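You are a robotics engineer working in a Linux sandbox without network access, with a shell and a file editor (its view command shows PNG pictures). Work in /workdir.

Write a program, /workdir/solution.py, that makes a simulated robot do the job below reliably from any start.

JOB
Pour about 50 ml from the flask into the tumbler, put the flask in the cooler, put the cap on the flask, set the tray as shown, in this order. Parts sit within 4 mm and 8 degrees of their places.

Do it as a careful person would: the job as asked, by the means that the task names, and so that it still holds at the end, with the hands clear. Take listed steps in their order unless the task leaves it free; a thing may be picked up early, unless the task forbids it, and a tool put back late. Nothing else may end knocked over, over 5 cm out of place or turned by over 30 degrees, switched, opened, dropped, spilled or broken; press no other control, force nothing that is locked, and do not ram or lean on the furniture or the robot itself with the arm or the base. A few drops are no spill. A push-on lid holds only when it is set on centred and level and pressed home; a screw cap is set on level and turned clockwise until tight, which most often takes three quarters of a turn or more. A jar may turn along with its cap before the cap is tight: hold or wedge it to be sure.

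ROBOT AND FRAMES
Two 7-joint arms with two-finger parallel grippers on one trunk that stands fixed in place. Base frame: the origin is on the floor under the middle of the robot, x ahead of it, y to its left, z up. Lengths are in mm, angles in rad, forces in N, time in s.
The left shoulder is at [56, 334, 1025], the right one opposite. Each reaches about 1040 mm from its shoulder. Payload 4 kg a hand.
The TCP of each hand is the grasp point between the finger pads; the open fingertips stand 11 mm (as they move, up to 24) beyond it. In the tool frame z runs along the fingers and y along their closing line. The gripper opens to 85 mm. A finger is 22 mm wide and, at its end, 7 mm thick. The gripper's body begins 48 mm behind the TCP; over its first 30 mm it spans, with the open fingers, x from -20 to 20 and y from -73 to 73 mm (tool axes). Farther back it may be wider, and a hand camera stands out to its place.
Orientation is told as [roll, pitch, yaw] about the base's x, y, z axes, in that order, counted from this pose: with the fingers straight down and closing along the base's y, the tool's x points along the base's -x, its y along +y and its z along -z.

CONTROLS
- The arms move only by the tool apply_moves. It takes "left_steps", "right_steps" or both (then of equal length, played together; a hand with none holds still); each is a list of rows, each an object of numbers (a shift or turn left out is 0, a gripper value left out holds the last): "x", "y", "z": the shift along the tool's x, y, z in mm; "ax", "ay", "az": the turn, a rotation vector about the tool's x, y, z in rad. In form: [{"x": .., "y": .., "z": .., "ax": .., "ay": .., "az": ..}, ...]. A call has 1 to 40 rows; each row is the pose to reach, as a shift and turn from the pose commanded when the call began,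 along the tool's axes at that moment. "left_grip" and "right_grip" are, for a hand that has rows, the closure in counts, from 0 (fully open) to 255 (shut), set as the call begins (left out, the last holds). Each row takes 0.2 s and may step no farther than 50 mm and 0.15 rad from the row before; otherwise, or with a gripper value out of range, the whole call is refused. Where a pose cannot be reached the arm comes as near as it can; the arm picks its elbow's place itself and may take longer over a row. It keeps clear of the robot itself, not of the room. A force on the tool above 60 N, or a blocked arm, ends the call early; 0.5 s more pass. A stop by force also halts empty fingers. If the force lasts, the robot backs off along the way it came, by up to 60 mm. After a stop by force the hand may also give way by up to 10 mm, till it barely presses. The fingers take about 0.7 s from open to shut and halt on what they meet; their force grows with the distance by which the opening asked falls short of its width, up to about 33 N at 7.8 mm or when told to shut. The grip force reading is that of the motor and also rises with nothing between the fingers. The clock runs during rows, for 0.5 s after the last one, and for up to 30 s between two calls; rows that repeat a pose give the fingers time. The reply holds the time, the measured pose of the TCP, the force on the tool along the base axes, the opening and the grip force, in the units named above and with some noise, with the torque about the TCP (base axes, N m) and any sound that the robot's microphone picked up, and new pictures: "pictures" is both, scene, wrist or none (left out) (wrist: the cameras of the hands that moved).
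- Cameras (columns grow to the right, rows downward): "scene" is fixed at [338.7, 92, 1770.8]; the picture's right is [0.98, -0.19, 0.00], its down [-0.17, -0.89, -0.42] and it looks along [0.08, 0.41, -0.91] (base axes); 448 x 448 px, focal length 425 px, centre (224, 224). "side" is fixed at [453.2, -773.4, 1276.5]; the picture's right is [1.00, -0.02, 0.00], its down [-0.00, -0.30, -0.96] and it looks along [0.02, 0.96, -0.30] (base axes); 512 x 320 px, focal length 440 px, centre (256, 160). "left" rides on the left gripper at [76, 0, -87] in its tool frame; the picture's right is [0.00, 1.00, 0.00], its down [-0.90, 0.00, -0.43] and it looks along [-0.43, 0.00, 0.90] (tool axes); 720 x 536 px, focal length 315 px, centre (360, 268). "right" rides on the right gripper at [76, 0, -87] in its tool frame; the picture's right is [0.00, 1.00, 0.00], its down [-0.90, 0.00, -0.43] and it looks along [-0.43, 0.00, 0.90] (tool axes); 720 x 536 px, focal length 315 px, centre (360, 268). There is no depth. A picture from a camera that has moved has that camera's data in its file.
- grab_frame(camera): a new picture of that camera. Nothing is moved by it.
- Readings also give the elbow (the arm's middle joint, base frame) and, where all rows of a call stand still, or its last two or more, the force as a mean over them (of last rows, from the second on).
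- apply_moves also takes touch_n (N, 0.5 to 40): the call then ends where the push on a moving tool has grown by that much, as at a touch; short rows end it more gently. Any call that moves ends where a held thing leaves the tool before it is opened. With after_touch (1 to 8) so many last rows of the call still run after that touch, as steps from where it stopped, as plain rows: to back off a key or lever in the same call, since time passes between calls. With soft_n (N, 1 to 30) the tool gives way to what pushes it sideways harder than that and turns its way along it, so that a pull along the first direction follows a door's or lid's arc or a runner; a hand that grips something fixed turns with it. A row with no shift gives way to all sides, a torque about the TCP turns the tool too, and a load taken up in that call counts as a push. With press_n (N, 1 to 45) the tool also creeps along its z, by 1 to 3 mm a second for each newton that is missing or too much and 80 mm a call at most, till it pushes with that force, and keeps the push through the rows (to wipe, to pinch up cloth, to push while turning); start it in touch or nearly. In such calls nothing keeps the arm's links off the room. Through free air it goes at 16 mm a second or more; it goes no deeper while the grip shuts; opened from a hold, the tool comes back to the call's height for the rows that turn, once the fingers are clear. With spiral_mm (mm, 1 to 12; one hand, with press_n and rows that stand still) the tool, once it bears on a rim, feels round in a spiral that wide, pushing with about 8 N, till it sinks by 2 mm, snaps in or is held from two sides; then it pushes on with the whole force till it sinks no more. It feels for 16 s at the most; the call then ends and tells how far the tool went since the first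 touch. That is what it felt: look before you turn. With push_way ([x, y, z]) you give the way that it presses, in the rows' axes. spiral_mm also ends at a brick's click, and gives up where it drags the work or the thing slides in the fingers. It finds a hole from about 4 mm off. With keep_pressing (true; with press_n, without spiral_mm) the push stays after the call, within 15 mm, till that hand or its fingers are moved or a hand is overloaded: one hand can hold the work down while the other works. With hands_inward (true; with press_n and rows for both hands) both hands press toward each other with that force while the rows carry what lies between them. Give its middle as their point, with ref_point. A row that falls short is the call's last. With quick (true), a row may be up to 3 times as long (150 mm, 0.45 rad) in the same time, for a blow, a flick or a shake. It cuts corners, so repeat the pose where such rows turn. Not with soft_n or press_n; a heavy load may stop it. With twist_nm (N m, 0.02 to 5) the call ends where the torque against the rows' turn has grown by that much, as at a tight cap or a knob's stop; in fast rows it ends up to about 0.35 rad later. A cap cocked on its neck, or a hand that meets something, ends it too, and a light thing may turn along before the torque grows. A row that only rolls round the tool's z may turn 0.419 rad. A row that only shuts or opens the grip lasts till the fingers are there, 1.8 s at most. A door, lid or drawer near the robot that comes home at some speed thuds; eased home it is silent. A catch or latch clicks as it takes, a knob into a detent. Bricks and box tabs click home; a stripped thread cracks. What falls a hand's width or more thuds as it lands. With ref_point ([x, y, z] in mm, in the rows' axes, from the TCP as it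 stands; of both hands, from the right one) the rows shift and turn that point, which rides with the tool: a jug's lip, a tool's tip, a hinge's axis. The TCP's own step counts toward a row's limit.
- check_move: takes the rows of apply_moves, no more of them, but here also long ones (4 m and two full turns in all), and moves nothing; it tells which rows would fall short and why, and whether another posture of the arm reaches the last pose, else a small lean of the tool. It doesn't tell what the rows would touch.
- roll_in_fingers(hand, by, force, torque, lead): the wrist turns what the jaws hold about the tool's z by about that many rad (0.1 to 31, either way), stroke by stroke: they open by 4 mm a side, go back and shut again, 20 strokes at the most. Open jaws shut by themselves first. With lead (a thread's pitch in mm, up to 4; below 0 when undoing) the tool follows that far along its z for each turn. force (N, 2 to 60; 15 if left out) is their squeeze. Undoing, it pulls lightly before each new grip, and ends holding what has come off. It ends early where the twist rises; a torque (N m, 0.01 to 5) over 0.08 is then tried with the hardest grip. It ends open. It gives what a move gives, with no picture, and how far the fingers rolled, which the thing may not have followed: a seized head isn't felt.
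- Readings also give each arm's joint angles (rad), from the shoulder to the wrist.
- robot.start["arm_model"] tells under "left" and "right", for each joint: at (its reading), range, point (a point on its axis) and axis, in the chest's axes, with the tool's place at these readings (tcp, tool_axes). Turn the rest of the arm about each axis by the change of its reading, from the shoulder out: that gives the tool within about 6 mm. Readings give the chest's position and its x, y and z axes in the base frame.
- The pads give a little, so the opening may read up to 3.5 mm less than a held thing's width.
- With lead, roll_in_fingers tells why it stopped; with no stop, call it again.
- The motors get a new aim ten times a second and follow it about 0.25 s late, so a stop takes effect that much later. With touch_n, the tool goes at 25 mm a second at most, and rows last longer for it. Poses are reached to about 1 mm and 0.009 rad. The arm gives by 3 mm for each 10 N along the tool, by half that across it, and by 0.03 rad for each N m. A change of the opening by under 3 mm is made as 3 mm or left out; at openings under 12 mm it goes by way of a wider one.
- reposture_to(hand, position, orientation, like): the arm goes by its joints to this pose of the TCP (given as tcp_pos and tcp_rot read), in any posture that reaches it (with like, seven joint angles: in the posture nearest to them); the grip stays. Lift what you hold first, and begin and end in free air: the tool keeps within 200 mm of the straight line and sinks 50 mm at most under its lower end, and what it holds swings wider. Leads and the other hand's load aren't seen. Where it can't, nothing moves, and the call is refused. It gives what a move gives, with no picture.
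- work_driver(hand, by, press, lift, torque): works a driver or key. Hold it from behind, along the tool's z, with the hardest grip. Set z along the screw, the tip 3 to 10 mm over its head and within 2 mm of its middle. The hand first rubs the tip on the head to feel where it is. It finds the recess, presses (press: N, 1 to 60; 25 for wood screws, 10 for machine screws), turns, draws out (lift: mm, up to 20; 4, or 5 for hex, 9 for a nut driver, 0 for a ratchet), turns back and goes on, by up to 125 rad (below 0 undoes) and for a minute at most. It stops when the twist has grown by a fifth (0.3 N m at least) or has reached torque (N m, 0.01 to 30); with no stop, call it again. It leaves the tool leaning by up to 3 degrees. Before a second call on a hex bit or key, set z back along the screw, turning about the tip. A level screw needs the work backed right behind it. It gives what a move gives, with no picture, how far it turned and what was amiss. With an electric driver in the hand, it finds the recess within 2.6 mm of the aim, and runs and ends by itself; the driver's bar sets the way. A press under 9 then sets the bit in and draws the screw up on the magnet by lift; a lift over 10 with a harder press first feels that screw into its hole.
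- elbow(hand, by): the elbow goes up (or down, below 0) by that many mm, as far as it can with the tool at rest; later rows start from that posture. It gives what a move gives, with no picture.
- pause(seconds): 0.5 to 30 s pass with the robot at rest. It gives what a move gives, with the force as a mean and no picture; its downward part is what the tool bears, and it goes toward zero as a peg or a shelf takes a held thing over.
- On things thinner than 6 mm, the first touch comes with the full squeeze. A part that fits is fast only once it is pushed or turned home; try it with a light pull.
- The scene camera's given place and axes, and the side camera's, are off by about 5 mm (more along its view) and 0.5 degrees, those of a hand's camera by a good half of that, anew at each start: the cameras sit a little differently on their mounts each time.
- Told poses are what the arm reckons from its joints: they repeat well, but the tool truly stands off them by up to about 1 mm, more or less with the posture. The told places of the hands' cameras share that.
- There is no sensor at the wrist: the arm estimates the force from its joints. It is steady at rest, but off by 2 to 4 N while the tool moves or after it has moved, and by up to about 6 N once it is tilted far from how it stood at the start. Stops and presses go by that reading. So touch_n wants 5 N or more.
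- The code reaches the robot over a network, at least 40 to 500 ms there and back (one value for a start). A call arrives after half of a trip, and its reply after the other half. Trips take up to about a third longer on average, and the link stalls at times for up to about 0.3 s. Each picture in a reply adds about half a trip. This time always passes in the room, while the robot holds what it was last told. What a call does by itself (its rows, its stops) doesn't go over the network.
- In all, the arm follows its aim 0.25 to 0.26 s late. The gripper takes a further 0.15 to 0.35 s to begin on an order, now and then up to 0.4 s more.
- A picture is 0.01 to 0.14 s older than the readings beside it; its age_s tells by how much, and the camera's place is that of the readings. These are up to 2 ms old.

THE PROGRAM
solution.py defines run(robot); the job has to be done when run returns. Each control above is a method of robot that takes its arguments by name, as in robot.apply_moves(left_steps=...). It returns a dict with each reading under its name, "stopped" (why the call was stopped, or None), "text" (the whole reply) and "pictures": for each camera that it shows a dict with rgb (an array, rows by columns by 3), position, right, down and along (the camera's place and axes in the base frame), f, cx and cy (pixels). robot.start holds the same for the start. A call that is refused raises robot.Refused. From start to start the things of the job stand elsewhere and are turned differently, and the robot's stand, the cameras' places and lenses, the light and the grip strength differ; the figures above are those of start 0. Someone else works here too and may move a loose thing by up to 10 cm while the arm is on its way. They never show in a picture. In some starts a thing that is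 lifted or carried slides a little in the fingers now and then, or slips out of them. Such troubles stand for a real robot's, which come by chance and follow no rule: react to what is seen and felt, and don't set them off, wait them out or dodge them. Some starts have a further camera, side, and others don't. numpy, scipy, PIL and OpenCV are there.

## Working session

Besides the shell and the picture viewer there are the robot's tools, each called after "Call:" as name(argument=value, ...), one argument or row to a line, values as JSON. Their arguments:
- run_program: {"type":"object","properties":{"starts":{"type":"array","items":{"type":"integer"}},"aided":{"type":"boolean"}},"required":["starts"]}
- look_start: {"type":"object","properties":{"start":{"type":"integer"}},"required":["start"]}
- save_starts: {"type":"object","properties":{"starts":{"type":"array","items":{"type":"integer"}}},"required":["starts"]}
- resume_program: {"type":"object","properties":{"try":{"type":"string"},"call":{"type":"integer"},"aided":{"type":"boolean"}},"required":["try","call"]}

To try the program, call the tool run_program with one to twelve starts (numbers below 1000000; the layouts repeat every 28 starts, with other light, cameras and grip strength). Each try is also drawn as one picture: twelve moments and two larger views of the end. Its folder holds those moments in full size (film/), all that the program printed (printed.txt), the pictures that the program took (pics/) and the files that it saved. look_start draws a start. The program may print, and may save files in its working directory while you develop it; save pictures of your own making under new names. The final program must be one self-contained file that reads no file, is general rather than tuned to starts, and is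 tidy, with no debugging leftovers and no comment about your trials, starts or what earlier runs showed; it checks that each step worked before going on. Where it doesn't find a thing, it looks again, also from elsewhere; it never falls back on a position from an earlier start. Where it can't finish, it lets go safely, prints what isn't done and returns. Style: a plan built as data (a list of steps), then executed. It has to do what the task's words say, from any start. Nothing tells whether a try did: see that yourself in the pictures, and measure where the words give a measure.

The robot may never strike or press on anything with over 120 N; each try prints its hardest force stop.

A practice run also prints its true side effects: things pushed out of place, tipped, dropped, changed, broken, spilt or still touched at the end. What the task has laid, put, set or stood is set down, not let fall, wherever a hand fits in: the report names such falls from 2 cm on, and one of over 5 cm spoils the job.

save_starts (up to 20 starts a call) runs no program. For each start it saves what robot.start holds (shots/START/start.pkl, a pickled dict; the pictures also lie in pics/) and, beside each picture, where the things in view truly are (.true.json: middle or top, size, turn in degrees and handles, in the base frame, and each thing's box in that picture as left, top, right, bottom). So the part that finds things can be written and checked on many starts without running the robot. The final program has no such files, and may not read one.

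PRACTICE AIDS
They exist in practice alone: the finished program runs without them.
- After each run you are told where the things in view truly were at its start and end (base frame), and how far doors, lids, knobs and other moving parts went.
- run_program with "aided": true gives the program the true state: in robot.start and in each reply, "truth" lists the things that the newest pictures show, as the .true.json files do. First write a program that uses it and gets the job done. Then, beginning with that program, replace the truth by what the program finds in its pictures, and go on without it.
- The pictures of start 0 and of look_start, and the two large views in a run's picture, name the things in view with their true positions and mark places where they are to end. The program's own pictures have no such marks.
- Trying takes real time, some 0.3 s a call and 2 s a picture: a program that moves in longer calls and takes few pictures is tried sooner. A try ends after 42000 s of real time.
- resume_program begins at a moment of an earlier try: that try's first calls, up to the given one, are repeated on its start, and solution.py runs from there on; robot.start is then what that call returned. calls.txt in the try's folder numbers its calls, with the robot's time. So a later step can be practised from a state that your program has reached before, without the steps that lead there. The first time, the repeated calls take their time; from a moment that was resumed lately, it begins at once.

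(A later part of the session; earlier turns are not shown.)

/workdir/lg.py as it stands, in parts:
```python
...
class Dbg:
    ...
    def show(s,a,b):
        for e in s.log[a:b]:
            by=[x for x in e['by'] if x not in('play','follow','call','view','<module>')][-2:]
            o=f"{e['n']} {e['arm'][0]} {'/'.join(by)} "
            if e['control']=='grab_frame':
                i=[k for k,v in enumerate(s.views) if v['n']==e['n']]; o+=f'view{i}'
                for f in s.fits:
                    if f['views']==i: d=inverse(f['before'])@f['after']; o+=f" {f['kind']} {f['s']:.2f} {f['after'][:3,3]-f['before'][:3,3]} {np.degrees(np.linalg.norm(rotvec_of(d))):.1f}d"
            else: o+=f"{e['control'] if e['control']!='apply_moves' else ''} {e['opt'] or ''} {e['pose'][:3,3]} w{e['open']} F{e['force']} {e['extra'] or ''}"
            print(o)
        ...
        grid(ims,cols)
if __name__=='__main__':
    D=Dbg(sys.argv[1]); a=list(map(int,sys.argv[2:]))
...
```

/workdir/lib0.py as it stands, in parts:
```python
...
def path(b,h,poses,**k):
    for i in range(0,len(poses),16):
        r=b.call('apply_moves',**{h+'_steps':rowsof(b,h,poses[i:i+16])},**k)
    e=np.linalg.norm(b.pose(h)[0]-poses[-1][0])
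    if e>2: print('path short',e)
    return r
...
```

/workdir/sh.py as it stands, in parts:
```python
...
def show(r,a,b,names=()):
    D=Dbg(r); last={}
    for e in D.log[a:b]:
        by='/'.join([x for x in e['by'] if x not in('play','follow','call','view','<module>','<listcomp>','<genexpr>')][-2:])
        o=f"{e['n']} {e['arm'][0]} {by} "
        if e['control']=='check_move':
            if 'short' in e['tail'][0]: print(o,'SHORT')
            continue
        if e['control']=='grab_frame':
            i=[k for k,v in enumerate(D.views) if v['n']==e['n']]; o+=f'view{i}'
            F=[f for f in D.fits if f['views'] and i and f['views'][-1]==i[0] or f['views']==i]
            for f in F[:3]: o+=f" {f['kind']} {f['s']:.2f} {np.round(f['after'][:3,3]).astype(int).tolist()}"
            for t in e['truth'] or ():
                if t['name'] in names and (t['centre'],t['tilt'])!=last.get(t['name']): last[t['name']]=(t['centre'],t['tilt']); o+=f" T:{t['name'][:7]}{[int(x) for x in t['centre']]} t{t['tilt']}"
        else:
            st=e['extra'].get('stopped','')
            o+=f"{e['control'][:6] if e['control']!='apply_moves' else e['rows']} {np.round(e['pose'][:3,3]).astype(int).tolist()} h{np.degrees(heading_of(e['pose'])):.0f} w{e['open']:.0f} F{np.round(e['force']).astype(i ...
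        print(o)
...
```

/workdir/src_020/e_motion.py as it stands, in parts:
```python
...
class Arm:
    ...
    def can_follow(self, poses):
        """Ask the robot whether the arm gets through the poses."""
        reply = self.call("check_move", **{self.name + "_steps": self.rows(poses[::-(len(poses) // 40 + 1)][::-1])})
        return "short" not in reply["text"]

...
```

Call:
run_program(
  starts=[2,4,8,11],
  aided=true,
)

```text
start 2: the program ran to its end; ended at 2130 s after 1124 calls; force stops 0; side effects: none; picture: runs/020_start2/film.png
truly, at the start (base frame, mm): flask middle [644.0, 246.0, 809.0], turned 130.0 degrees; tumbler middle [757.0, 267.0, 774.0], turned -36.0 degrees; cooler top [486.0, 465.0, 748.0], turned 131.0 degrees; bamboo drinks tray middle [421.0, 479.0, 760.0], turned -49.0 degrees; wooden saucer middle [209.0, 592.0, 748.0], turned 175.0 degrees; wooden saucer middle [291.0, 653.0, 748.0], turned -75.0 degrees; blue tea cup middle [359.0, 712.0, 774.0], turned -43.0 degrees; drink stirrer middle [247.0, 795.0, 799.0], turned -61.0 degrees; drink stirrer middle [289.0, 818.0, 799.0], turned -61.0 degrees; smoked plum pot middle [557.0, 329.0, 758.0], turned -55.0 degrees; toothpick pot middle [626.0, 406.0, 769.0], turned -54.0 degrees; wooden pot lid middle [726.0, 406.0, 755.0], turned 19.0 degrees; carrying handle middle [248.0, 841.0, 833.0], turned -61.0 degrees; leaflet middle [601.0, 668.0, 873.0], turned -45.0 degrees; cap middle [547.0, 225.0, 748.0], turned 18.0 degrees
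truly, at the end (base frame, mm): flask middle [486.0, 465.0, 817.0], turned 131.0 degrees; tumbler middle [633.0, 153.0, 774.0], turned -81.0 degrees; cooler top [486.0, 465.0, 748.0], turned 131.0 degrees; bamboo drinks tray middle [422.0, 479.0, 760.0], turned -49.0 degrees; wooden saucer middle [220.0, 563.0, 748.0], turned 109.0 degrees; wooden saucer middle [389.0, 580.0, 756.0], turned -48.0 degrees; blue tea cup middle [389.0, 579.0, 794.0], turned -48.0 degrees; drink stirrer middle [415.0, 519.0, 802.0], turned -136.0 degrees; drink stirrer middle [379.0, 490.0, 802.0], turned -147.0 degrees; smoked plum pot middle [457.0, 376.0, 766.0], turned -120.0 degrees; toothpick pot middle [597.0, 453.0, 760.0], turned 115.0 degrees; wooden pot lid middle [457.0, 376.0, 793.0], turned 71.0 degrees; carrying handle middle [422.0, 479.0, 836.0], turned -49.0 degrees; cap middle [486.0, 465.0, 881.0], turned 69.0 degrees; leaflet middle [601.0, 668.0, 873.0], turned -45.0 degrees
^^^^^^^^^
KeyError: 'near saucer'
tumbler on the near saucer: 'near saucer'; trying again
Traceback (most recent call last):
  File "solution.py", line 1665, in <lambda>
    return self.holder() or self.take(step.kind, lambda body, arm, held: self.plan_seating(arm, held, step, body)[0])
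                                                                         ~~~~~~~~~~~~~~~~~^^^^^^^^^^^^^^^^^^^^^^^
  File "solution.py", line 1526, in plan_seating
    place = self.place(step)
  File "solution.py", line 1613, in place
    base = {"tray": self.tray, "table": self.table, **self.seated}[step.on]
           ~~~~~~~~~~~~~~~~~~~~~~~~~~~~~~~~~~~~~~~~~~~~~~~~~~~~~~~^^^^^^^^^
KeyError: 'near saucer'
FAILED tumbler on the near saucer KeyError('near saucer') 557
Traceback (most recent call last):
  File "solution.py", line 1665, in <lambda>
    return self.holder() or self.take(step.kind, lambda body, arm, held: self.plan_seating(arm, held, step, body)[0])
                                                                         ~~~~~~~~~~~~~~~~~^^^^^^^^^^^^^^^^^^^^^^^
  File "solution.py", line 1526, in plan_seating
    place = self.place(step)
  File "solution.py", line 1613, in place
    base = {"tray": self.tray, "table": self.table, **self.seated}[step.on]
           ~~~~~~~~~~~~~~~~~~~~~~~~~~~~~~~~~~~~~~~~~~~~~~~~~~~~~~~^^^^^^^^^
KeyError: 'near saucer'
lid on the pot: the hand did not arrive (drop 592); trying again
fallen lid 1.20 (array([727.7, 404.2, 755.3]), 'tilt 0')
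pressed True 'snap' -1.5
toothpick pot: the hand did not arrive (drop 690); trying again
toothpick pot: reposture_to was refused: it found no way there; nothing moved; trying again
toothpick pot: no hand can get at the picks; trying again
toothpick pot: no hand can get at the picks; trying again
toothpick pot: no hand can get at the picks; trying again
FAILED toothpick pot Trouble('no hand can get at the picks') 799
far stirrer: the hand did not arrive (drop 814); trying again
fallen stirrer 1.12 (array([343.3, 669.9, 753. ]), 'tilt 79')
near stirrer: the hand did not arrive (drop 921); trying again
fallen stirrer 1.18 (array([410.1, 499.8, 756. ]), 'tilt 92')
handle: the hand did not arrive (drop 1037); trying again
fallen handle 0.77 (array([343.4, 634. , 751. ]), 'tilt 88')
pressed True 'snap' 0.6
finding t 24 | juice int 59 | flask in  12 0.6 | cap on th 108 0.0 | far sauce 92 0.3 | cup on th 21 0.3 | plum pot 21 0.9 | lid on th 98 0.0 | far stirr 94 0.9 | near stir 114 0.4 | handle 112 0.0

start 4: the program ran to its end; ended at 2211 s after 1078 calls; force stops 0; side effects: none; picture: runs/020_start4/film.png
truly, at the start (base frame, mm): flask middle [574.0, -392.0, 809.0], turned 175.0 degrees; tumbler middle [562.0, -265.0, 774.0], turned 22.0 degrees; cooler top [713.0, -99.0, 748.0], turned 100.0 degrees; bamboo drinks tray middle [665.0, -54.0, 760.0], turned -80.0 degrees; wooden saucer middle [588.0, 168.0, 748.0], turned 85.0 degrees; wooden saucer middle [731.0, 156.0, 748.0], turned -106.0 degrees; blue tea cup middle [823.0, 258.0, 774.0], turned 129.0 degrees; drink stirrer middle [603.0, 262.0, 799.0], turned -81.0 degrees; drink stirrer middle [650.0, 269.0, 799.0], turned -81.0 degrees; smoked plum pot middle [684.0, -323.0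, 758.0], turned -123.0 degrees; toothpick pot middle [705.0, -437.0, 769.0], turned 134.0 degrees; wooden pot lid middle [856.0, -370.0, 755.0], turned 69.0 degrees; carrying handle middle [620.0, 305.0, 833.0], turned -81.0 degrees; cap middle [555.0, -460.0, 748.0], turned -166.0 degrees; handle divider middle [610.0, -545.0, 809.0], turned -90.0 degrees; scrubbing brush middle [465.0, -570.0, 779.0], turned -90.0 degrees
truly, at the end (base frame, mm): flask middle [714.0, -98.0, 817.0], turned -171.0 degrees; tumbler middle [607.0, 34.0, 794.0], turned 47.0 degrees; cooler top [713.0, -99.0, 748.0], turned 100.0 degrees; bamboo drinks tray middle [665.0, -54.0, 760.0], turned -80.0 degrees; wooden saucer middle [607.0, 35.0, 756.0], turned 26.0 degrees; wooden saucer middle [688.0, 48.0, 756.0], turned -117.0 degrees; blue tea cup middle [688.0, 49.0, 794.0], turned 79.0 degrees; drink stirrer middle [684.0, -13.0, 802.0], turned -161.0 degrees; drink stirrer middle [634.0, -23.0, 802.0], turned 117.0 degrees; smoked plum pot middle [644.0, -160.0, 766.0], turned -53.0 degrees; toothpick pot middle [732.0, -159.0, 777.0], turned -149.0 degrees; wooden pot lid middle [644.0, -160.0, 794.0], turned 92.0 degrees; carrying handle middle [665.0, -54.0, 836.0], turned -80.0 degrees; scrubbing brush middle [465.0, -570.0, 779.0], turned -90.0 degrees; folded blue t-shirt middle [485.0, 536.0, 770.0], turned -89.0 degrees; handle divider middle [610.0, -545.0, 809.0], turned -90.0 degrees
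level 55.185017094261184 [ 0.5  0.7 54.1] 0.5282638906010404
poured 0.0 of 110.5
poured 47.6 of 68.5
The tumbler holds about 48 ml.
cap on the flask: the hand did not arrive (drop 96); trying again
fallen cap 1.21 (array([ 588.1, -419.5,  748.5]), 'tilt 0')
pressed True 'snap' 0.5
far saucer: the hand did not arrive (drop 207); trying again
fallen saucer 1.17 (array([697. ,  62.2, 761.7]), 'tilt 0')
near saucer: the hand did not arrive (drop 309); trying again
fallen saucer 1.15 (array([605.7,  59.1, 762.8]), 'tilt 9')
lid on the pot: the hand did not arrive (drop 478); trying again
fallen lid 1.19 (array([ 711.3, -227.3,  755.2]), 'tilt 0')
pressed True 'snap' 0.3
toothpick pot: the hand did not arrive (drop 583); trying again
fallen picks 0.96 (array([ 708.1, -437.3,  769.2]), 'tilt 0')
far stirrer: the hand did not arrive (drop 684); trying again
fallen stirrer 1.13 (array([658.2, -34.8, 754.5]), 'tilt 88')
near stirrer: the hand did not arrive (drop 790); trying again
fallen stirrer 1.12 (array([638.4, 159.3, 745.9]), 'tilt 88')
handle: the hand did not arrive (drop 915); trying again
fallen handle 1.03 (array([667.8, 154. , 754.8]), 'tilt 89')
pressed True 'snap' 0.5
finding t 37 | juice int 34 | flask in  12 0.4 | cap on th 108 0.0 | far sauce 105 0.5 | near sauc 102 0.6 | cup on th 21 0.7 | tumbler o 25 0.4 | plum pot 21 0.5 | lid on th 105 0.0 | toothpick 98 0.4 | far stirr 105 1.6 | near stir 122 0.5 | handle 178 0.0

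start 8: the program ran to its end; ended at 2265 s after 1199 calls; force stops 0; side effects: none; picture: runs/020_start8/film.png
truly, at the start (base frame, mm): flask middle [118.0, -656.0, 809.0], turned -163.0 degrees; tumbler middle [378.0, -381.0, 774.0], turned 37.0 degrees; cooler top [470.0, -549.0, 748.0], turned 45.0 degrees; bamboo drinks tray middle [479.0, -484.0, 760.0], turned -135.0 degrees; wooden saucer middle [572.0, -290.0, 748.0], turned -147.0 degrees; wooden saucer middle [734.0, -146.0, 748.0], turned -156.0 degrees; blue tea cup middle [661.0, -359.0, 774.0], turned -20.0 degrees; drink stirrer middle [671.0, -256.0, 799.0], turned -135.0 degrees; drink stirrer middle [704.0, -290.0, 799.0], turned -135.0 degrees; smoked plum pot middle [307.0, -638.0, 758.0], turned -123.0 degrees; toothpick pot middle [252.0, -536.0, 769.0], turned -65.0 degrees; wooden pot lid middle [211.0, -745.0, 755.0], turned 149.0 degrees; carrying handle middle [716.0, -245.0, 833.0], turned -135.0 degrees; leaflet middle [644.0, -631.0, 873.0], turned -134.0 degrees
truly, at the end (base frame, mm): flask middle [471.0, -548.0, 817.0], turned 46.0 degrees; tumbler middle [521.0, -387.0, 794.0], turned 51.0 degrees; cooler top [470.0, -549.0, 748.0], turned 45.0 degrees; bamboo drinks tray middle [479.0, -484.0, 760.0], turned -135.0 degrees; wooden saucer middle [578.0, -444.0, 756.0], turned -152.0 degrees; wooden saucer middle [521.0, -387.0, 756.0], turned 95.0 degrees; blue tea cup middle [577.0, -442.0, 794.0], turned -33.0 degrees; drink stirrer middle [670.0, -256.0, 799.0], turned -135.0 degrees; drink stirrer middle [473.0, -475.0, 753.0], turned 166.0 degrees; smoked plum pot middle [380.0, -526.0, 766.0], turned -64.0 degrees; toothpick pot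 middle [455.0, -617.0, 772.0], turned -171.0 degrees; wooden pot lid middle [380.0, -526.0, 793.0], turned 179.0 degrees; carrying handle middle [567.0, -403.0, 812.0], turned 37.0 degrees; cap middle [471.0, -548.0, 881.0], turned 17.0 degrees; leaflet middle [644.0, -631.0, 873.0], turned -134.0 degrees
e hand did not arrive (drop 93); trying again
fallen cap 1.17 (array([ 338. , -731.5,  747.5]), 'tilt 0')
pressed True 'snap' 0.7
far saucer: the hand did not arrive (drop 189); trying again
fallen saucer 1.23 (array([ 578.3, -446.2,  755.7]), 'tilt 0')
near saucer: the hand did not arrive (drop 288); trying again
fallen saucer 1.20 (array([ 576.8, -328.6,  748. ]), 'tilt 0')
lid on the pot: the hand did not arrive (drop 441); trying again
fallen lid 1.16 (array([ 210.3, -748. ,  755.1]), 'tilt 4')
pressed True 'snap' -1.1
toothpick pot: the hand did not arrive (drop 529); trying again
fallen picks 0.59 (array([ 695.4, -462.1,  788.7]), 'tilt 129')
fallen picks 0.58 (array([ 585.6, -588.8,  768.8]), 'tilt 11')
fallen picks 0.59 (array([ 596.7, -563.6,  765.8]), 'tilt 169')
fallen picks 1.01 (array([ 455.7, -618.1,  770.4]), 'tilt 98')
toothpick pot: no hand can get at the picks; trying again
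toothpick pot: no hand can get at the picks; trying again
toothpick pot: no hand can get at the picks; trying again
toothpick pot: no hand can get at the picks; trying again
FAILED toothpick pot Trouble('no hand can get at the picks') 778
far stirrer: the hand did not arrive (drop 792); trying again
fallen stirrer 1.14 (array([ 473.7, -476. ,  752.6]), 'tilt 88')
far stirrer: no hand can get at the stirrer; trying again
far stirrer: no hand can get at the stirrer; trying again
far stirrer: no hand can get at the stirrer; trying again
far stirrer: no hand can get at the stirrer; trying again
FAILED far stirrer Trouble('no hand can get at the stirrer') 934
near stirrer: no hand can get at the stirrer; trying again
near stirrer: no hand can get at the stirrer; trying again
near stirrer: no hand can get at the stirrer; trying again
near stirrer: no hand can get at the stirrer; trying again
near stirrer: no hand can get at the stirrer; trying again
FAILED near stirrer Trouble('no hand can get at the stirrer') 1040
handle: the hand did not arrive (drop 1054); trying again
fallen handle 1.07 (array([ 567.9, -403.4,  811.2]), 'tilt 143')
handle: no hand can get at the handle; trying again
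handle: no hand can get at the handle; trying again
handle: no hand can get at the handle; trying again
handle: no hand can get at the handle; trying again
FAILED handle Trouble('no hand can get at the handle') 1197
finding t 24 | juice int 42 | flask in  13 1.3 | cap on th 97 0.0 | far sauce 99 0.2 | near sauc 90 0.4 | cup on th 21 0.5 | tumbler o 21 0.1 | plum pot 21 0.4 | lid on th 88 0.0

start 11: the program ran to its end; ended at 3106 s after 1743 calls; force stops 0; side effects: dt handle is still touched; picture: runs/020_start11/film.png
truly, at the start (base frame, mm): flask middle [332.0, -684.0, 809.0], turned 128.0 degrees; tumbler middle [270.0, -546.0, 774.0], turned -157.0 degrees; cooler top [476.0, -545.0, 748.0], turned 46.0 degrees; bamboo drinks tray middle [484.0, -480.0, 760.0], turned -134.0 degrees; wooden saucer middle [596.0, -305.0, 748.0], turned -11.0 degrees; wooden saucer middle [662.0, -376.0, 748.0], turned -64.0 degrees; blue tea cup middle [768.0, -334.0, 774.0], turned 169.0 degrees; drink stirrer middle [635.0, -203.0, 799.0], turned -145.0 degrees; drink stirrer middle [662.0, -242.0, 799.0], turned -145.0 degrees; smoked plum pot middle [166.0, -571.0, 758.0], turned 111.0 degrees; toothpick pot middle [279.0, -716.0, 769.0], turned 134.0 degrees; wooden pot lid middle [273.0, -804.0, 755.0], turned 133.0 degrees; carrying handle middle [681.0, -200.0, 833.0], turned -145.0 degrees; drilled block middle [666.0, -210.0, 756.0], turned -55.0 degrees
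truly, at the end (base frame, mm): flask middle [477.0, -543.0, 817.0], turned -43.0 degrees; tumbler middle [522.0, -381.0, 794.0], turned -111.0 degrees; cooler top [476.0, -545.0, 748.0], turned 46.0 degrees; bamboo drinks tray middle [484.0, -480.0, 760.0], turned -134.0 degrees; wooden saucer middle [523.0, -381.0, 756.0], turned -8.0 degrees; wooden saucer middle [580.0, -439.0, 756.0], turned -63.0 degrees; blue tea cup middle [579.0, -439.0, 794.0], turned 157.0 degrees; drink stirrer middle [493.0, -437.0, 802.0], turned 78.0 degrees; drink stirrer middle [527.0, -470.0, 802.0], turned 158.0 degrees; smoked plum pot middle [386.0, -523.0, 766.0], turned 97.0 degrees; toothpick pot middle [438.0, -596.0, 777.0], turned -61.0 degrees; wooden pot lid middle [386.0, -523.0, 794.0], turned 157.0 degrees; carrying handle middle [691.0, -392.0, 822.0], turned 121.0 degrees; leaflet middle [651.0, -620.0, 873.0], turned -136.0 degrees; drilled block middle [666.0, -208.0, 756.0], turned -55.0 degrees; cap middle [359.0, -612.0, 748.0], turned -37.0 degrees
level 64.9293509781968 [ 0.3 -0.2 65.3] 0.4591719466727768
poured 0.0 of 134.5
poured 40.1 of 91.8
poured 50.2 of 82.0
The tumbler holds about 50 ml.
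cap on the flask: the hand did not arrive (drop 97); trying again
fallen cap 1.06 (array([ 357.7, -611.3,  748.6]), 'tilt 0')
cap on the flask: the cap does not go into its seat; trying again
cap on the flask: the cap does not go into its seat; trying again
cap on the flask: the cap does not go into its seat; trying again
cap on the flask: the cap does not go into its seat; trying again
FAILED cap on the flask Trouble('the cap does not go into its seat') 904
far saucer: the hand did not arrive (drop 931); trying again
fallen saucer 1.24 (array([ 661.3, -374. ,  748.1]), 'tilt 0')
near saucer: the hand did not arrive (drop 1032); trying again
fallen saucer 1.22 (array([ 591.1, -309.6,  748.2]), 'tilt 0')
lid on the pot: the hand did not arrive (drop 1195); trying again
fallen lid 1.21 (array([ 248.2, -818.2,  755.3]), 'tilt 0')
pressed True 'snap' -0.1
toothpick pot: the hand did not arrive (drop 1292); trying again
fallen picks 0.64 (array([ 606. , -571.3,  764.5]), 'tilt 102')
fallen picks 0.50 (array([ 486.7, -703.3,  809.2]), 'tilt 105')
fallen picks 1.04 (array([ 392.8, -671.6,  753.7]), 'tilt 91')
far stirrer: the hand did not arrive (drop 1472); trying again
fallen stirrer 1.13 (array([ 607.4, -236.7,  745.9]), 'tilt 88')
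near stirrer: the hand did not arrive (drop 1571); trying again
fallen stirrer 1.14 (array([ 519.2, -532.1,  757.3]), 'tilt 81')
handle: there is no clear way for the hand; trying again
handle: the hand did not arrive (drop 1660); trying again
fallen handle 1.08 (array([ 690.7, -391.3,  777.2]), 'tilt 86')
handle: there is no clear way for the hand; trying again
handle: the handle cannot be brought to its place; trying again
handle: the handle cannot be stood down; trying again
FAILED handle Trouble('the handle cannot be stood down') 1742
The handle stays in the right hand: it could not be stood down safely.
The handle stays in the right hand: it could not be stood down safely.
finding t 24 | juice int 40 | flask in  12 1.3 | far sauce 101 0.4 | near sauc 99 0.4 | cup on th 21 0.1 | tumbler o 21 0.2 | plum pot 22 0.5 | lid on th 97 0.0 | toothpick 179 0.3 | far stirr 100 0.6 | near stir 85 0.7
```

```bash
cd /workdir && head -12 runs/020_start2/printed.txt | cut -c1-150; cat > t1.py <<'E'
from lg import *
for r in sorted(os.listdir('runs')):
    if not os.path.exists(f'runs/{r}/dbg.pkl') or r[:3] in('015','020','014'): continue
    D=Dbg(r); L=D.log
    for n in [e['n'] for e in L if 'left the tool' in str(e['extra'])]:
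        held=[v['held'][0] for v in D.views if v['n']<n and v['held']]
        a=max(k for k in range(n) if 'grip' in L[k]['by'] and 'close_on' in L[k]['by'])
        print(r,n,held[-1:], '/'.join(L[n]['by'][-4:-1]),'grasp',L[a]['pose'][:3,3].round(),'lost',L[n]['pose'][:3,3].round(),'dt %.1f'%(L[n]['t']-L[a]['t']),L[n]['extra'].get('heard'))
E
python t1.py
```

```text
level 70.22746334818498 [ 0.2 -0.1 69.9] 0.5846094062071584
poured 0.0 of 144.6
poured 44.7 of 102.3
poured 46.8 of 93.9
The tumbler holds about 47 ml.
cap on the flask: the hand did not arrive (drop 117); trying again
fallen cap 1.25 (array([543.4, 244.1, 748.7]), 'tilt 0')
pressed True 'snap' 0.4
far saucer: the hand did not arrive (drop 216); trying again
fallen saucer 1.27 (array([299.3, 648.3, 748.1]), 'tilt 0')
near saucer: the hand did not arrive (drop 308); trying again
near saucer: there is no clear way for the hand; trying again
012_start35 351 ['stirrer'] rise/move/follow grasp [647. 341. 923.] lost [646. 340. 968.] dt 2.3 None
013_start31 302 ['stirrer'] go/travel/follow grasp [691. 210. 858.] lost [660.  94. 980.] dt 8.8 thud
016_start110 187 ['saucer'] rise/move/follow grasp [646. 371. 810.] lost [648. 370. 833.] dt 2.4 None
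016_start95 177 ['cup'] rise/move/follow grasp [ 270. -545.  809.] lost [ 270. -547.  831.] dt 2.5 None
016_start95 178 ['cup'] rise/move/follow grasp [ 270. -545.  809.] lost [ 270. -546.  831.] dt 3.4 None
016_start96 143 ['cap'] rise/move/follow grasp [635. 170. 769.] lost [634. 170. 787.] dt 1.7 None
017_start3 419 ['stirrer'] take/move/follow grasp [643. 208. 857.] lost [689. 206. 891.] dt 61.7 None
018_start14 376 ['flask'] go/travel/follow grasp [ 485. -458.  819.] lost [ 593. -168.  901.] dt 488.6 None
018_start14 378 ['flask'] rise/move/follow grasp [ 485. -458.  819.] lost [ 592. -168.  938.] dt 490.6 None
```

View /workdir/runs/020_start8/film.png

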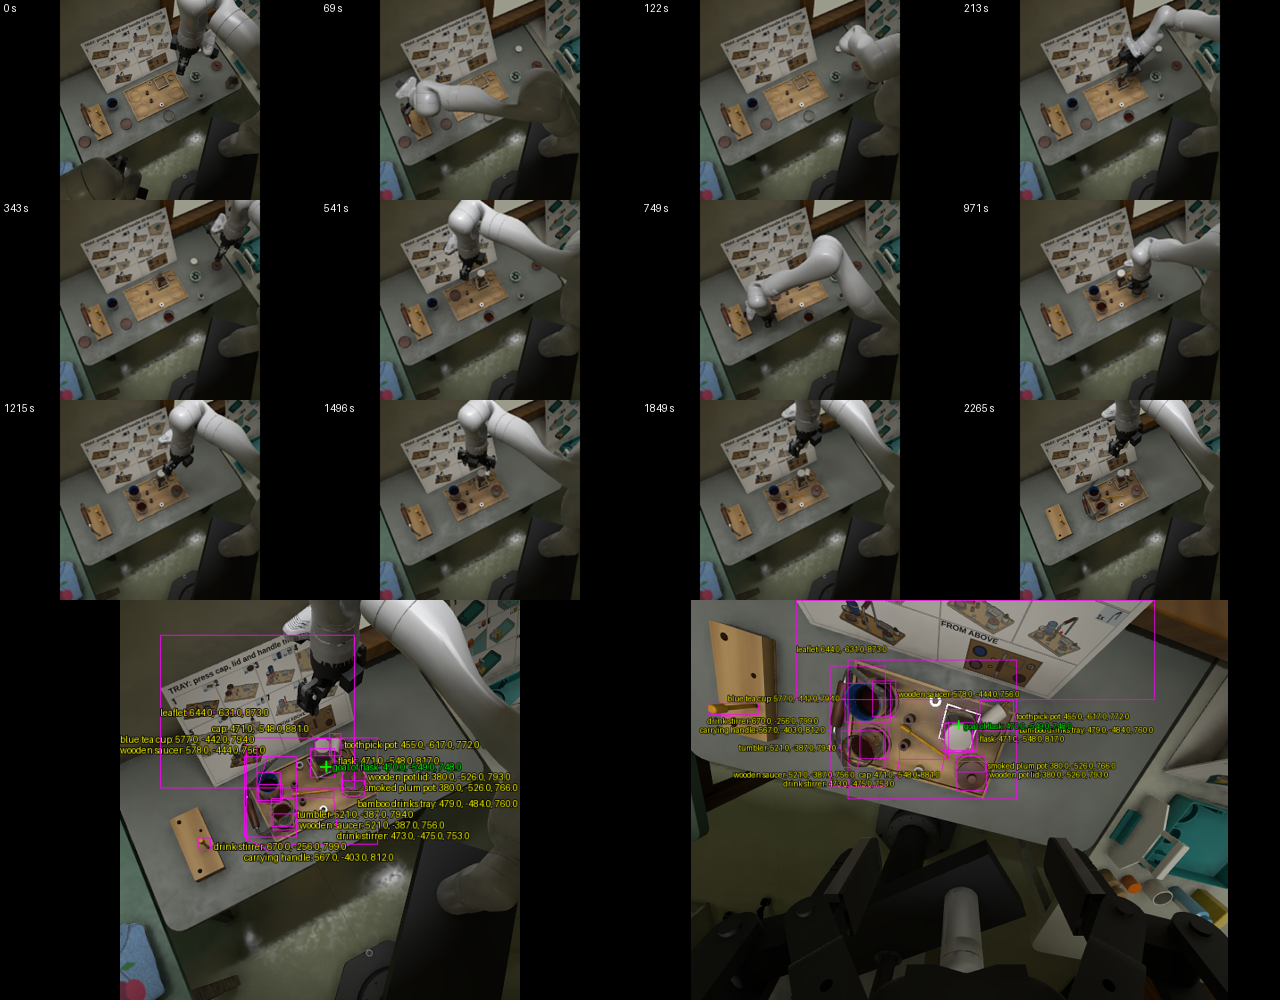

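```bash
cd /workdir && sed -n 13,22p runs/020_start2/printed.txt | cut -c1-150; cat > t1.py <<'E'
from lg import *
def brief(r,a,b,name):
    D=Dbg(r); last=None
    for e in D.log[a:b]:
        by='/'.join([x for x in e['by'] if x not in('play','follow','call','view','<module>','<listcomp>','<genexpr>')][-3:])
        T=[(t['centre'],t['tilt']) for t in e['truth'] or () if name in t['name']]
        if e['control']=='check_move':
            if 'short' in e['tail'][0]: print(e['n'],e['arm'][0],by,e['tail'][0][:230].replace('\n',' '))
            continue
        if e['control']=='grab_frame' : 
            if T!=last and T: print('    T',T); last=T
            continue
        print(e['n'],e['arm'][0],by,e['control'][:5],e['pose'][:3,3].round().astype(int).tolist(),'q',np.round(e['q'],1).tolist(),str(e['extra'].get('stopped',''))[:40])
if __name__=='__main__': brief(sys.argv[1],int(sys.argv[2]),int(sys.argv[3]),sys.argv[4])
E
cp t1.py br.py; python br.py 020_start2 305 352 saucer | cut -c1-330
```

```text
near saucer: no hand can get at the saucer; trying again
near saucer: no hand can get at the saucer; trying again
near saucer: no hand can get at the saucer; trying again
FAILED near saucer Trouble('no hand can get at the saucer') 429
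Traceback (most recent call last):
  File "solution.py", line 1665, in <lambda>
    return self.holder() or self.take(step.kind, lambda body, arm, held: self.plan_seating(arm, held, step, body)[0])
                                                                         ~~~~~~~~~~~~~~~~~^^^^^^^^^^^^^^^^^^^^^^^
  File "solution.py", line 1526, in plan_seating
    place = self.place(step)
305 l seat/go/travel apply [232, 578, 839] q [-0.8, 0.3, 0.2, 2.3, -0.1, 0.5, -0.0] 
306 l seat/go/travel apply [303, 538, 840] q [-0.5, 0.4, 0.3, 2.2, -0.2, 0.6, -0.5] 
307 l seat/go/travel apply [303, 538, 840] q [-0.5, 0.4, 0.3, 2.2, -0.2, 0.6, -0.5] 
308 l recover/empty_hand/grip apply [303, 538, 840] q [-0.5, 0.4, 0.3, 2.2, -0.2, 0.6, -0.5] 
309 l rise/move apply [303, 539, 900] q [-0.4, 0.2, 0.3, 2.1, -0.1, 0.8, -0.6] 
311 l go/travel apply [361, 588, 1032] q [-0.5, 0.2, 0.2, 1.6, -0.1, 1.3, 0.1] 
    T [([263.0, 563.0, 757.0], 20), ([389.0, 580.0, 756.0], 0)]
314 l go/travel apply [356, 381, 971] q [1.1, 0.6, 1.1, 1.9, 0.2, 1.2, -2.0] 
316 l go/travel/lift_elbow elbow [356, 381, 971] q [0.8, 0.4, 0.5, 1.9, 0.4, 1.3, -2.4] 
318 l go/travel apply [307, 373, 970] q [1.0, 0.2, 0.4, 2.2, 0.6, 1.2, -2.4] 
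321 l go/travel apply [158, 619, 970] q [-2.4, 0.6, -0.9, 1.9, 2.9, -1.2, -1.0] 
323 l go/rest/go_home repos [273, 675, 927] q [-1.7, 0.4, -0.6, 1.9, 2.9, -0.8, -1.0] 
324 l go/rest/go_home repos [422, 689, 982] q [-1.1, 0.3, -0.3, 2.0, 2.9, -0.4, -1.0] 
325 l go/rest/go_home repos [570, 608, 1128] q [-0.5, 0.1, 0.1, 2.0, 3.0, 0.0, -1.1] 
326 l go/rest/go_home repos [570, 607, 1128] q [-0.4, 0.1, 0.1, 2.0, 2.4, -0.0, -1.5] 
327 l go/rest/go_home repos [570, 608, 1128] q [-0.4, 0.1, 0.1, 2.0, 1.9, -0.0, -1.9] 
328 l go/rest/go_home repos [542, 592, 1091] q [-0.5, 0.2, -0.0, 1.6, 0.0, 0.8, -0.0] 
329 l go/rest/go_home repos [456, 545, 1126] q [-0.5, 0.3, 0.0, 1.2, -0.0, 1.6, 0.0] 
331 l go/travel apply [280, 581, 921] q [-0.7, 0.2, 0.2, 2.1, -0.1, 0.9, 0.1] 
334 l go/travel apply [319, 453, 867] q [0.9, 0.8, 1.0, 2.2, 0.1, 0.8, -2.0] 
336 l go/travel/lift_elbow elbow [319, 453, 867] q [0.4, 0.6, 0.3, 2.1, 0.5, 1.0, -2.6] 
338 l go/travel apply [287, 418, 833] q [0.8, 0.8, 0.4, 2.3, 0.7, 0.9, -2.9] 
340 l go/travel/can_follow left hand would fall short: row 16, 17, 18, 19, 20, 21, 22, 23, 24, 25, 26, 27, 28, 29, 30, 31 (row 16: joint 4, 7 at its end (1 is at the shoulder); short by 450.0 mm and 0.07 rad; another posture of the arm reaches the last pose
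341 l go/travel/can_follow left hand would fall short: row 11, 12, 13, 14, 15, 16, 17, 18, 19, 20 (row 11: joint 4, 7 at its end (1 is at the shoulder); short by 496.0 mm and 0.105 rad; another posture of the arm reaches the last pose)
342 l go/travel/can_follow left hand would fall short: row 16, 17, 18, 19, 20, 21, 22, 23, 24, 25, 26, 27, 28, 29, 30, 31 (row 16: joint 4, 7 at its end (1 is at the shoulder); short by 450.0 mm and 0.07 rad; another posture of the arm reaches the last pose
343 l go/travel/can_follow left hand would fall short: row 11, 12, 13, 14, 15, 16, 17, 18, 19, 20 (row 11: joint 4, 7 at its end (1 is at the shoulder); short by 496.0 mm and 0.105 rad; another posture of the arm reaches the last pose)
345 l go/travel apply [422, 499, 1041] q [-0.2, 0.2, 0.3, 1.6, -0.1, 1.3, -1.1] 
348 l go/travel apply [438, 425, 1037] q [0.3, 0.3, 0.5, 1.6, 0.1, 1.3, -1.7] 
351 l go/travel apply [442, 479, 1042] q [-0.2, 0.3, 0.3, 1.6, -0.1, 1.3, 0.4] 
```

```bash
cd /workdir && python br.py 020_start2 688 740 toothp | cut -c1-250; python br.py 020_start11 1700 1745 handle | cut -c1-260 | tail -22
```

```text
688 l seat/go/travel apply [532, 422, 891] q [0.5, 0.7, 1.0, 1.6, -0.4, 1.1, -1.2] 
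689 l seat/go/travel apply [532, 422, 891] q [0.5, 0.7, 1.0, 1.6, -0.4, 1.1, -1.2] 
690 l recover/empty_hand/grip apply [532, 422, 891] q [0.5, 0.7, 1.0, 1.6, -0.4, 1.1, -1.2] 
691 l rise/move apply [533, 422, 951] q [0.5, 0.7, 1.0, 1.5, -0.4, 1.2, -1.2] 
692 l go/travel/lift_elbow elbow [532, 422, 952] q [0.2, 0.5, 0.4, 1.5, -0.0, 1.1, -1.6] 
694 l go/travel apply [541, 423, 1032] q [-0.2, 0.4, 0.0, 1.3, -0.0, 1.4, 0.0] 
    T [([597.0, 453.0, 760.0], 114)]
697 l go/travel apply [502, 258, 970] q [1.1, 0.7, 0.7, 1.6, 0.3, 1.2, -1.9] 
700 l go/travel apply [384, 275, 924] q [1.7, 0.6, 0.9, 2.4, 1.0, 0.6, -2.5] 
702 l go/travel/lift_elbow elbow [384, 275, 924] q [1.4, 0.5, 0.4, 2.4, 1.1, 0.9, -2.7] 
704 l go/travel apply [408, 531, 970] q [-1.8, 0.7, -1.1, 1.9, 3.0, -0.8, -1.5] 
706 l go/rest/go_home repos [490, 583, 941] q [-1.0, 0.4, -0.4, 2.0, 2.8, -0.4, -1.4] 
707 l go/rest/go_home repos [570, 607, 1128] q [-0.5, 0.1, 0.0, 2.0, 2.9, 0.0, -1.4] 
708 l go/rest/go_home repos [569, 608, 1128] q [-0.4, 0.1, 0.1, 2.0, 2.4, -0.0, -1.7] 
709 l go/rest/go_home repos [570, 607, 1128] q [-0.4, 0.1, 0.1, 2.0, 2.0, -0.0, -2.0] 
710 l go/rest/go_home repos [570, 607, 1128] q [-0.4, 0.1, 0.1, 2.0, 2.0, -0.0, -2.0] 
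711 l go/rest/go_home repos [570, 607, 1127] q [-0.4, 0.1, 0.1, 2.0, 2.0, -0.0, -2.0] 
712 l go/rest/go_home repos [570, 607, 1127] q [-0.4, 0.1, 0.1, 2.0, 2.0, -0.0, -2.0] 
713 l go/rest/go_home repos [542, 592, 1091] q [-0.5, 0.2, -0.0, 1.6, 0.0, 0.8, -0.0] 
714 l go/rest/go_home repos [457, 545, 1126] q [-0.5, 0.3, -0.0, 1.2, 0.0, 1.6, -0.0] 
716 l go/travel apply [422, 498, 1041] q [-0.3, 0.2, 0.1, 1.6, -0.0, 1.3, -1.1] 
719 l go/travel apply [438, 425, 1037] q [0.0, 0.2, 0.1, 1.6, 0.2, 1.3, -1.9] 
722 l go/travel apply [442, 479, 1041] q [-0.4, 0.3, -0.1, 1.6, 0.0, 1.3, 0.3] 
725 l go/travel apply [590, 220, 1002] q [0.2, 0.6, 0.1, 1.2, -0.0, 1.4, -1.4] 
728 l go/travel apply [668, 329, 998] q [-0.1, 0.6, -0.2, 1.3, 0.2, 1.1, -0.1] 
731 l go/travel apply [128, 693, 997] q [-1.6, 0.2, -0.0, 1.8, -0.3, 1.2, 2.0] 
734 l go/travel apply [321, 807, 1001] q [-1.0, 0.6, 0.2, 1.2, -0.1, 1.4, -0.2] 
737 l go/travel apply [421, 498, 1042] q [-0.3, 0.2, 0.1, 1.6, -0.0, 1.3, -1.1] 
1706 r go/travel apply [504, -480, 1041] q [-0.5, 0.4, -0.3, 1.4, 0.1, 1.4, 0.2] 
1709 r go/travel apply [482, -424, 1037] q [-0.1, 0.3, -0.0, 1.6, 0.3, 1.3, -1.6] 
1712 r go/travel apply [485, -501, 1041] q [-0.4, 0.4, 0.0, 1.4, -0.0, 1.4, -1.1] 
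1715 r go/travel apply [242, -669, 1004] q [-1.1, 0.2, -0.0, 1.7, 0.0, 1.2, 0.9] 
    T [([691.0, -393.0, 778.0], 86), ([81.0, -781.0, 809.0], 0)]
1718 r go/travel apply [346, -740, 996] q [-0.8, 0.3, 0.2, 1.6, 0.0, 0.9, -0.4] 
1721 r go/travel apply [635, -174, 995] q [0.4, 0.7, -0.1, 1.0, 0.3, 1.4, -1.5] 
    T [([691.0, -393.0, 778.0], 86)]
1724 r go/travel apply [739, -348, 996] q [-0.2, 0.8, -0.4, 0.9, 0.3, 1.2, -0.1] 
1727 r go/travel apply [637, -443, 832] q [-0.4, 1.2, -0.8, 0.8, 0.7, 1.6, 2.1] 
1729 r take/move apply [637, -443, 834] q [-0.4, 1.2, -0.8, 0.8, 0.7, 1.6, 2.1] 
1730 r take/move apply [638, -442, 798] q [-0.4, 1.2, -0.7, 0.9, 0.7, 1.5, 2.1] 
1732 r take/close_on/grip apply [638, -442, 798] q [-0.4, 1.2, -0.7, 0.9, 0.7, 1.5, 2.1] 
1733 r rise/move apply [638, -442, 843] q [-0.4, 1.2, -0.8, 0.8, 0.7, 1.6, 2.1] 
    T [([691.0, -392.0, 822.0], 86)]
1735 r go/travel/lift_elbow elbow [638, -442, 843] q [-0.2, 1.1, -0.2, 0.8, 0.2, 1.5, 2.3] 
1736 r go/travel/can_follow right hand would fall short: row 32, 33, 34, 35, 36, 37, 38 (row 32: joint 4 at its end (1 is at the shoulder); short by 5.0 mm and 1.484 rad; another posture of the arm reaches the last pose)
1737 r go/travel/can_follow right hand would fall short: row 32, 33, 34, 35, 36, 37, 38 (row 32: joint 4 at its end (1 is at the shoulder); short by 5.0 mm and 1.484 rad; another posture of the arm reaches the last pose)
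1738 r go/travel/can_follow right hand would fall short: row 8, 9, 10, 11, 12, 13, 14, 15, 16, 17, 18, 19, 20, 21, 22 (row 8: joint 6 at its end (1 is at the shoulder); short by 8.0 mm and 0.105 rad; another posture of the arm reaches the last pose)
1739 r go/travel/can_follow right hand would fall short: row 23, 24, 25, 26, 27 (row 23: joint 5, 7 at its end (1 is at the shoulder); short by 38.0 mm and 0.192 rad; another posture of the arm reaches the last pose)
1740 r go/travel/can_follow right hand would fall short: row 8, 9, 10, 11, 12, 13, 14, 15, 16, 17, 18, 19, 20, 21, 22 (row 8: joint 6 at its end (1 is at the shoulder); short by 8.0 mm and 0.105 rad; another posture of the arm reaches the last pose)
1741 r go/travel/can_follow right hand would fall short: row 23, 24, 25, 26, 27 (row 23: joint 5, 7 at its end (1 is at the shoulder); short by 38.0 mm and 0.192 rad; another posture of the arm reaches the last pose)
```

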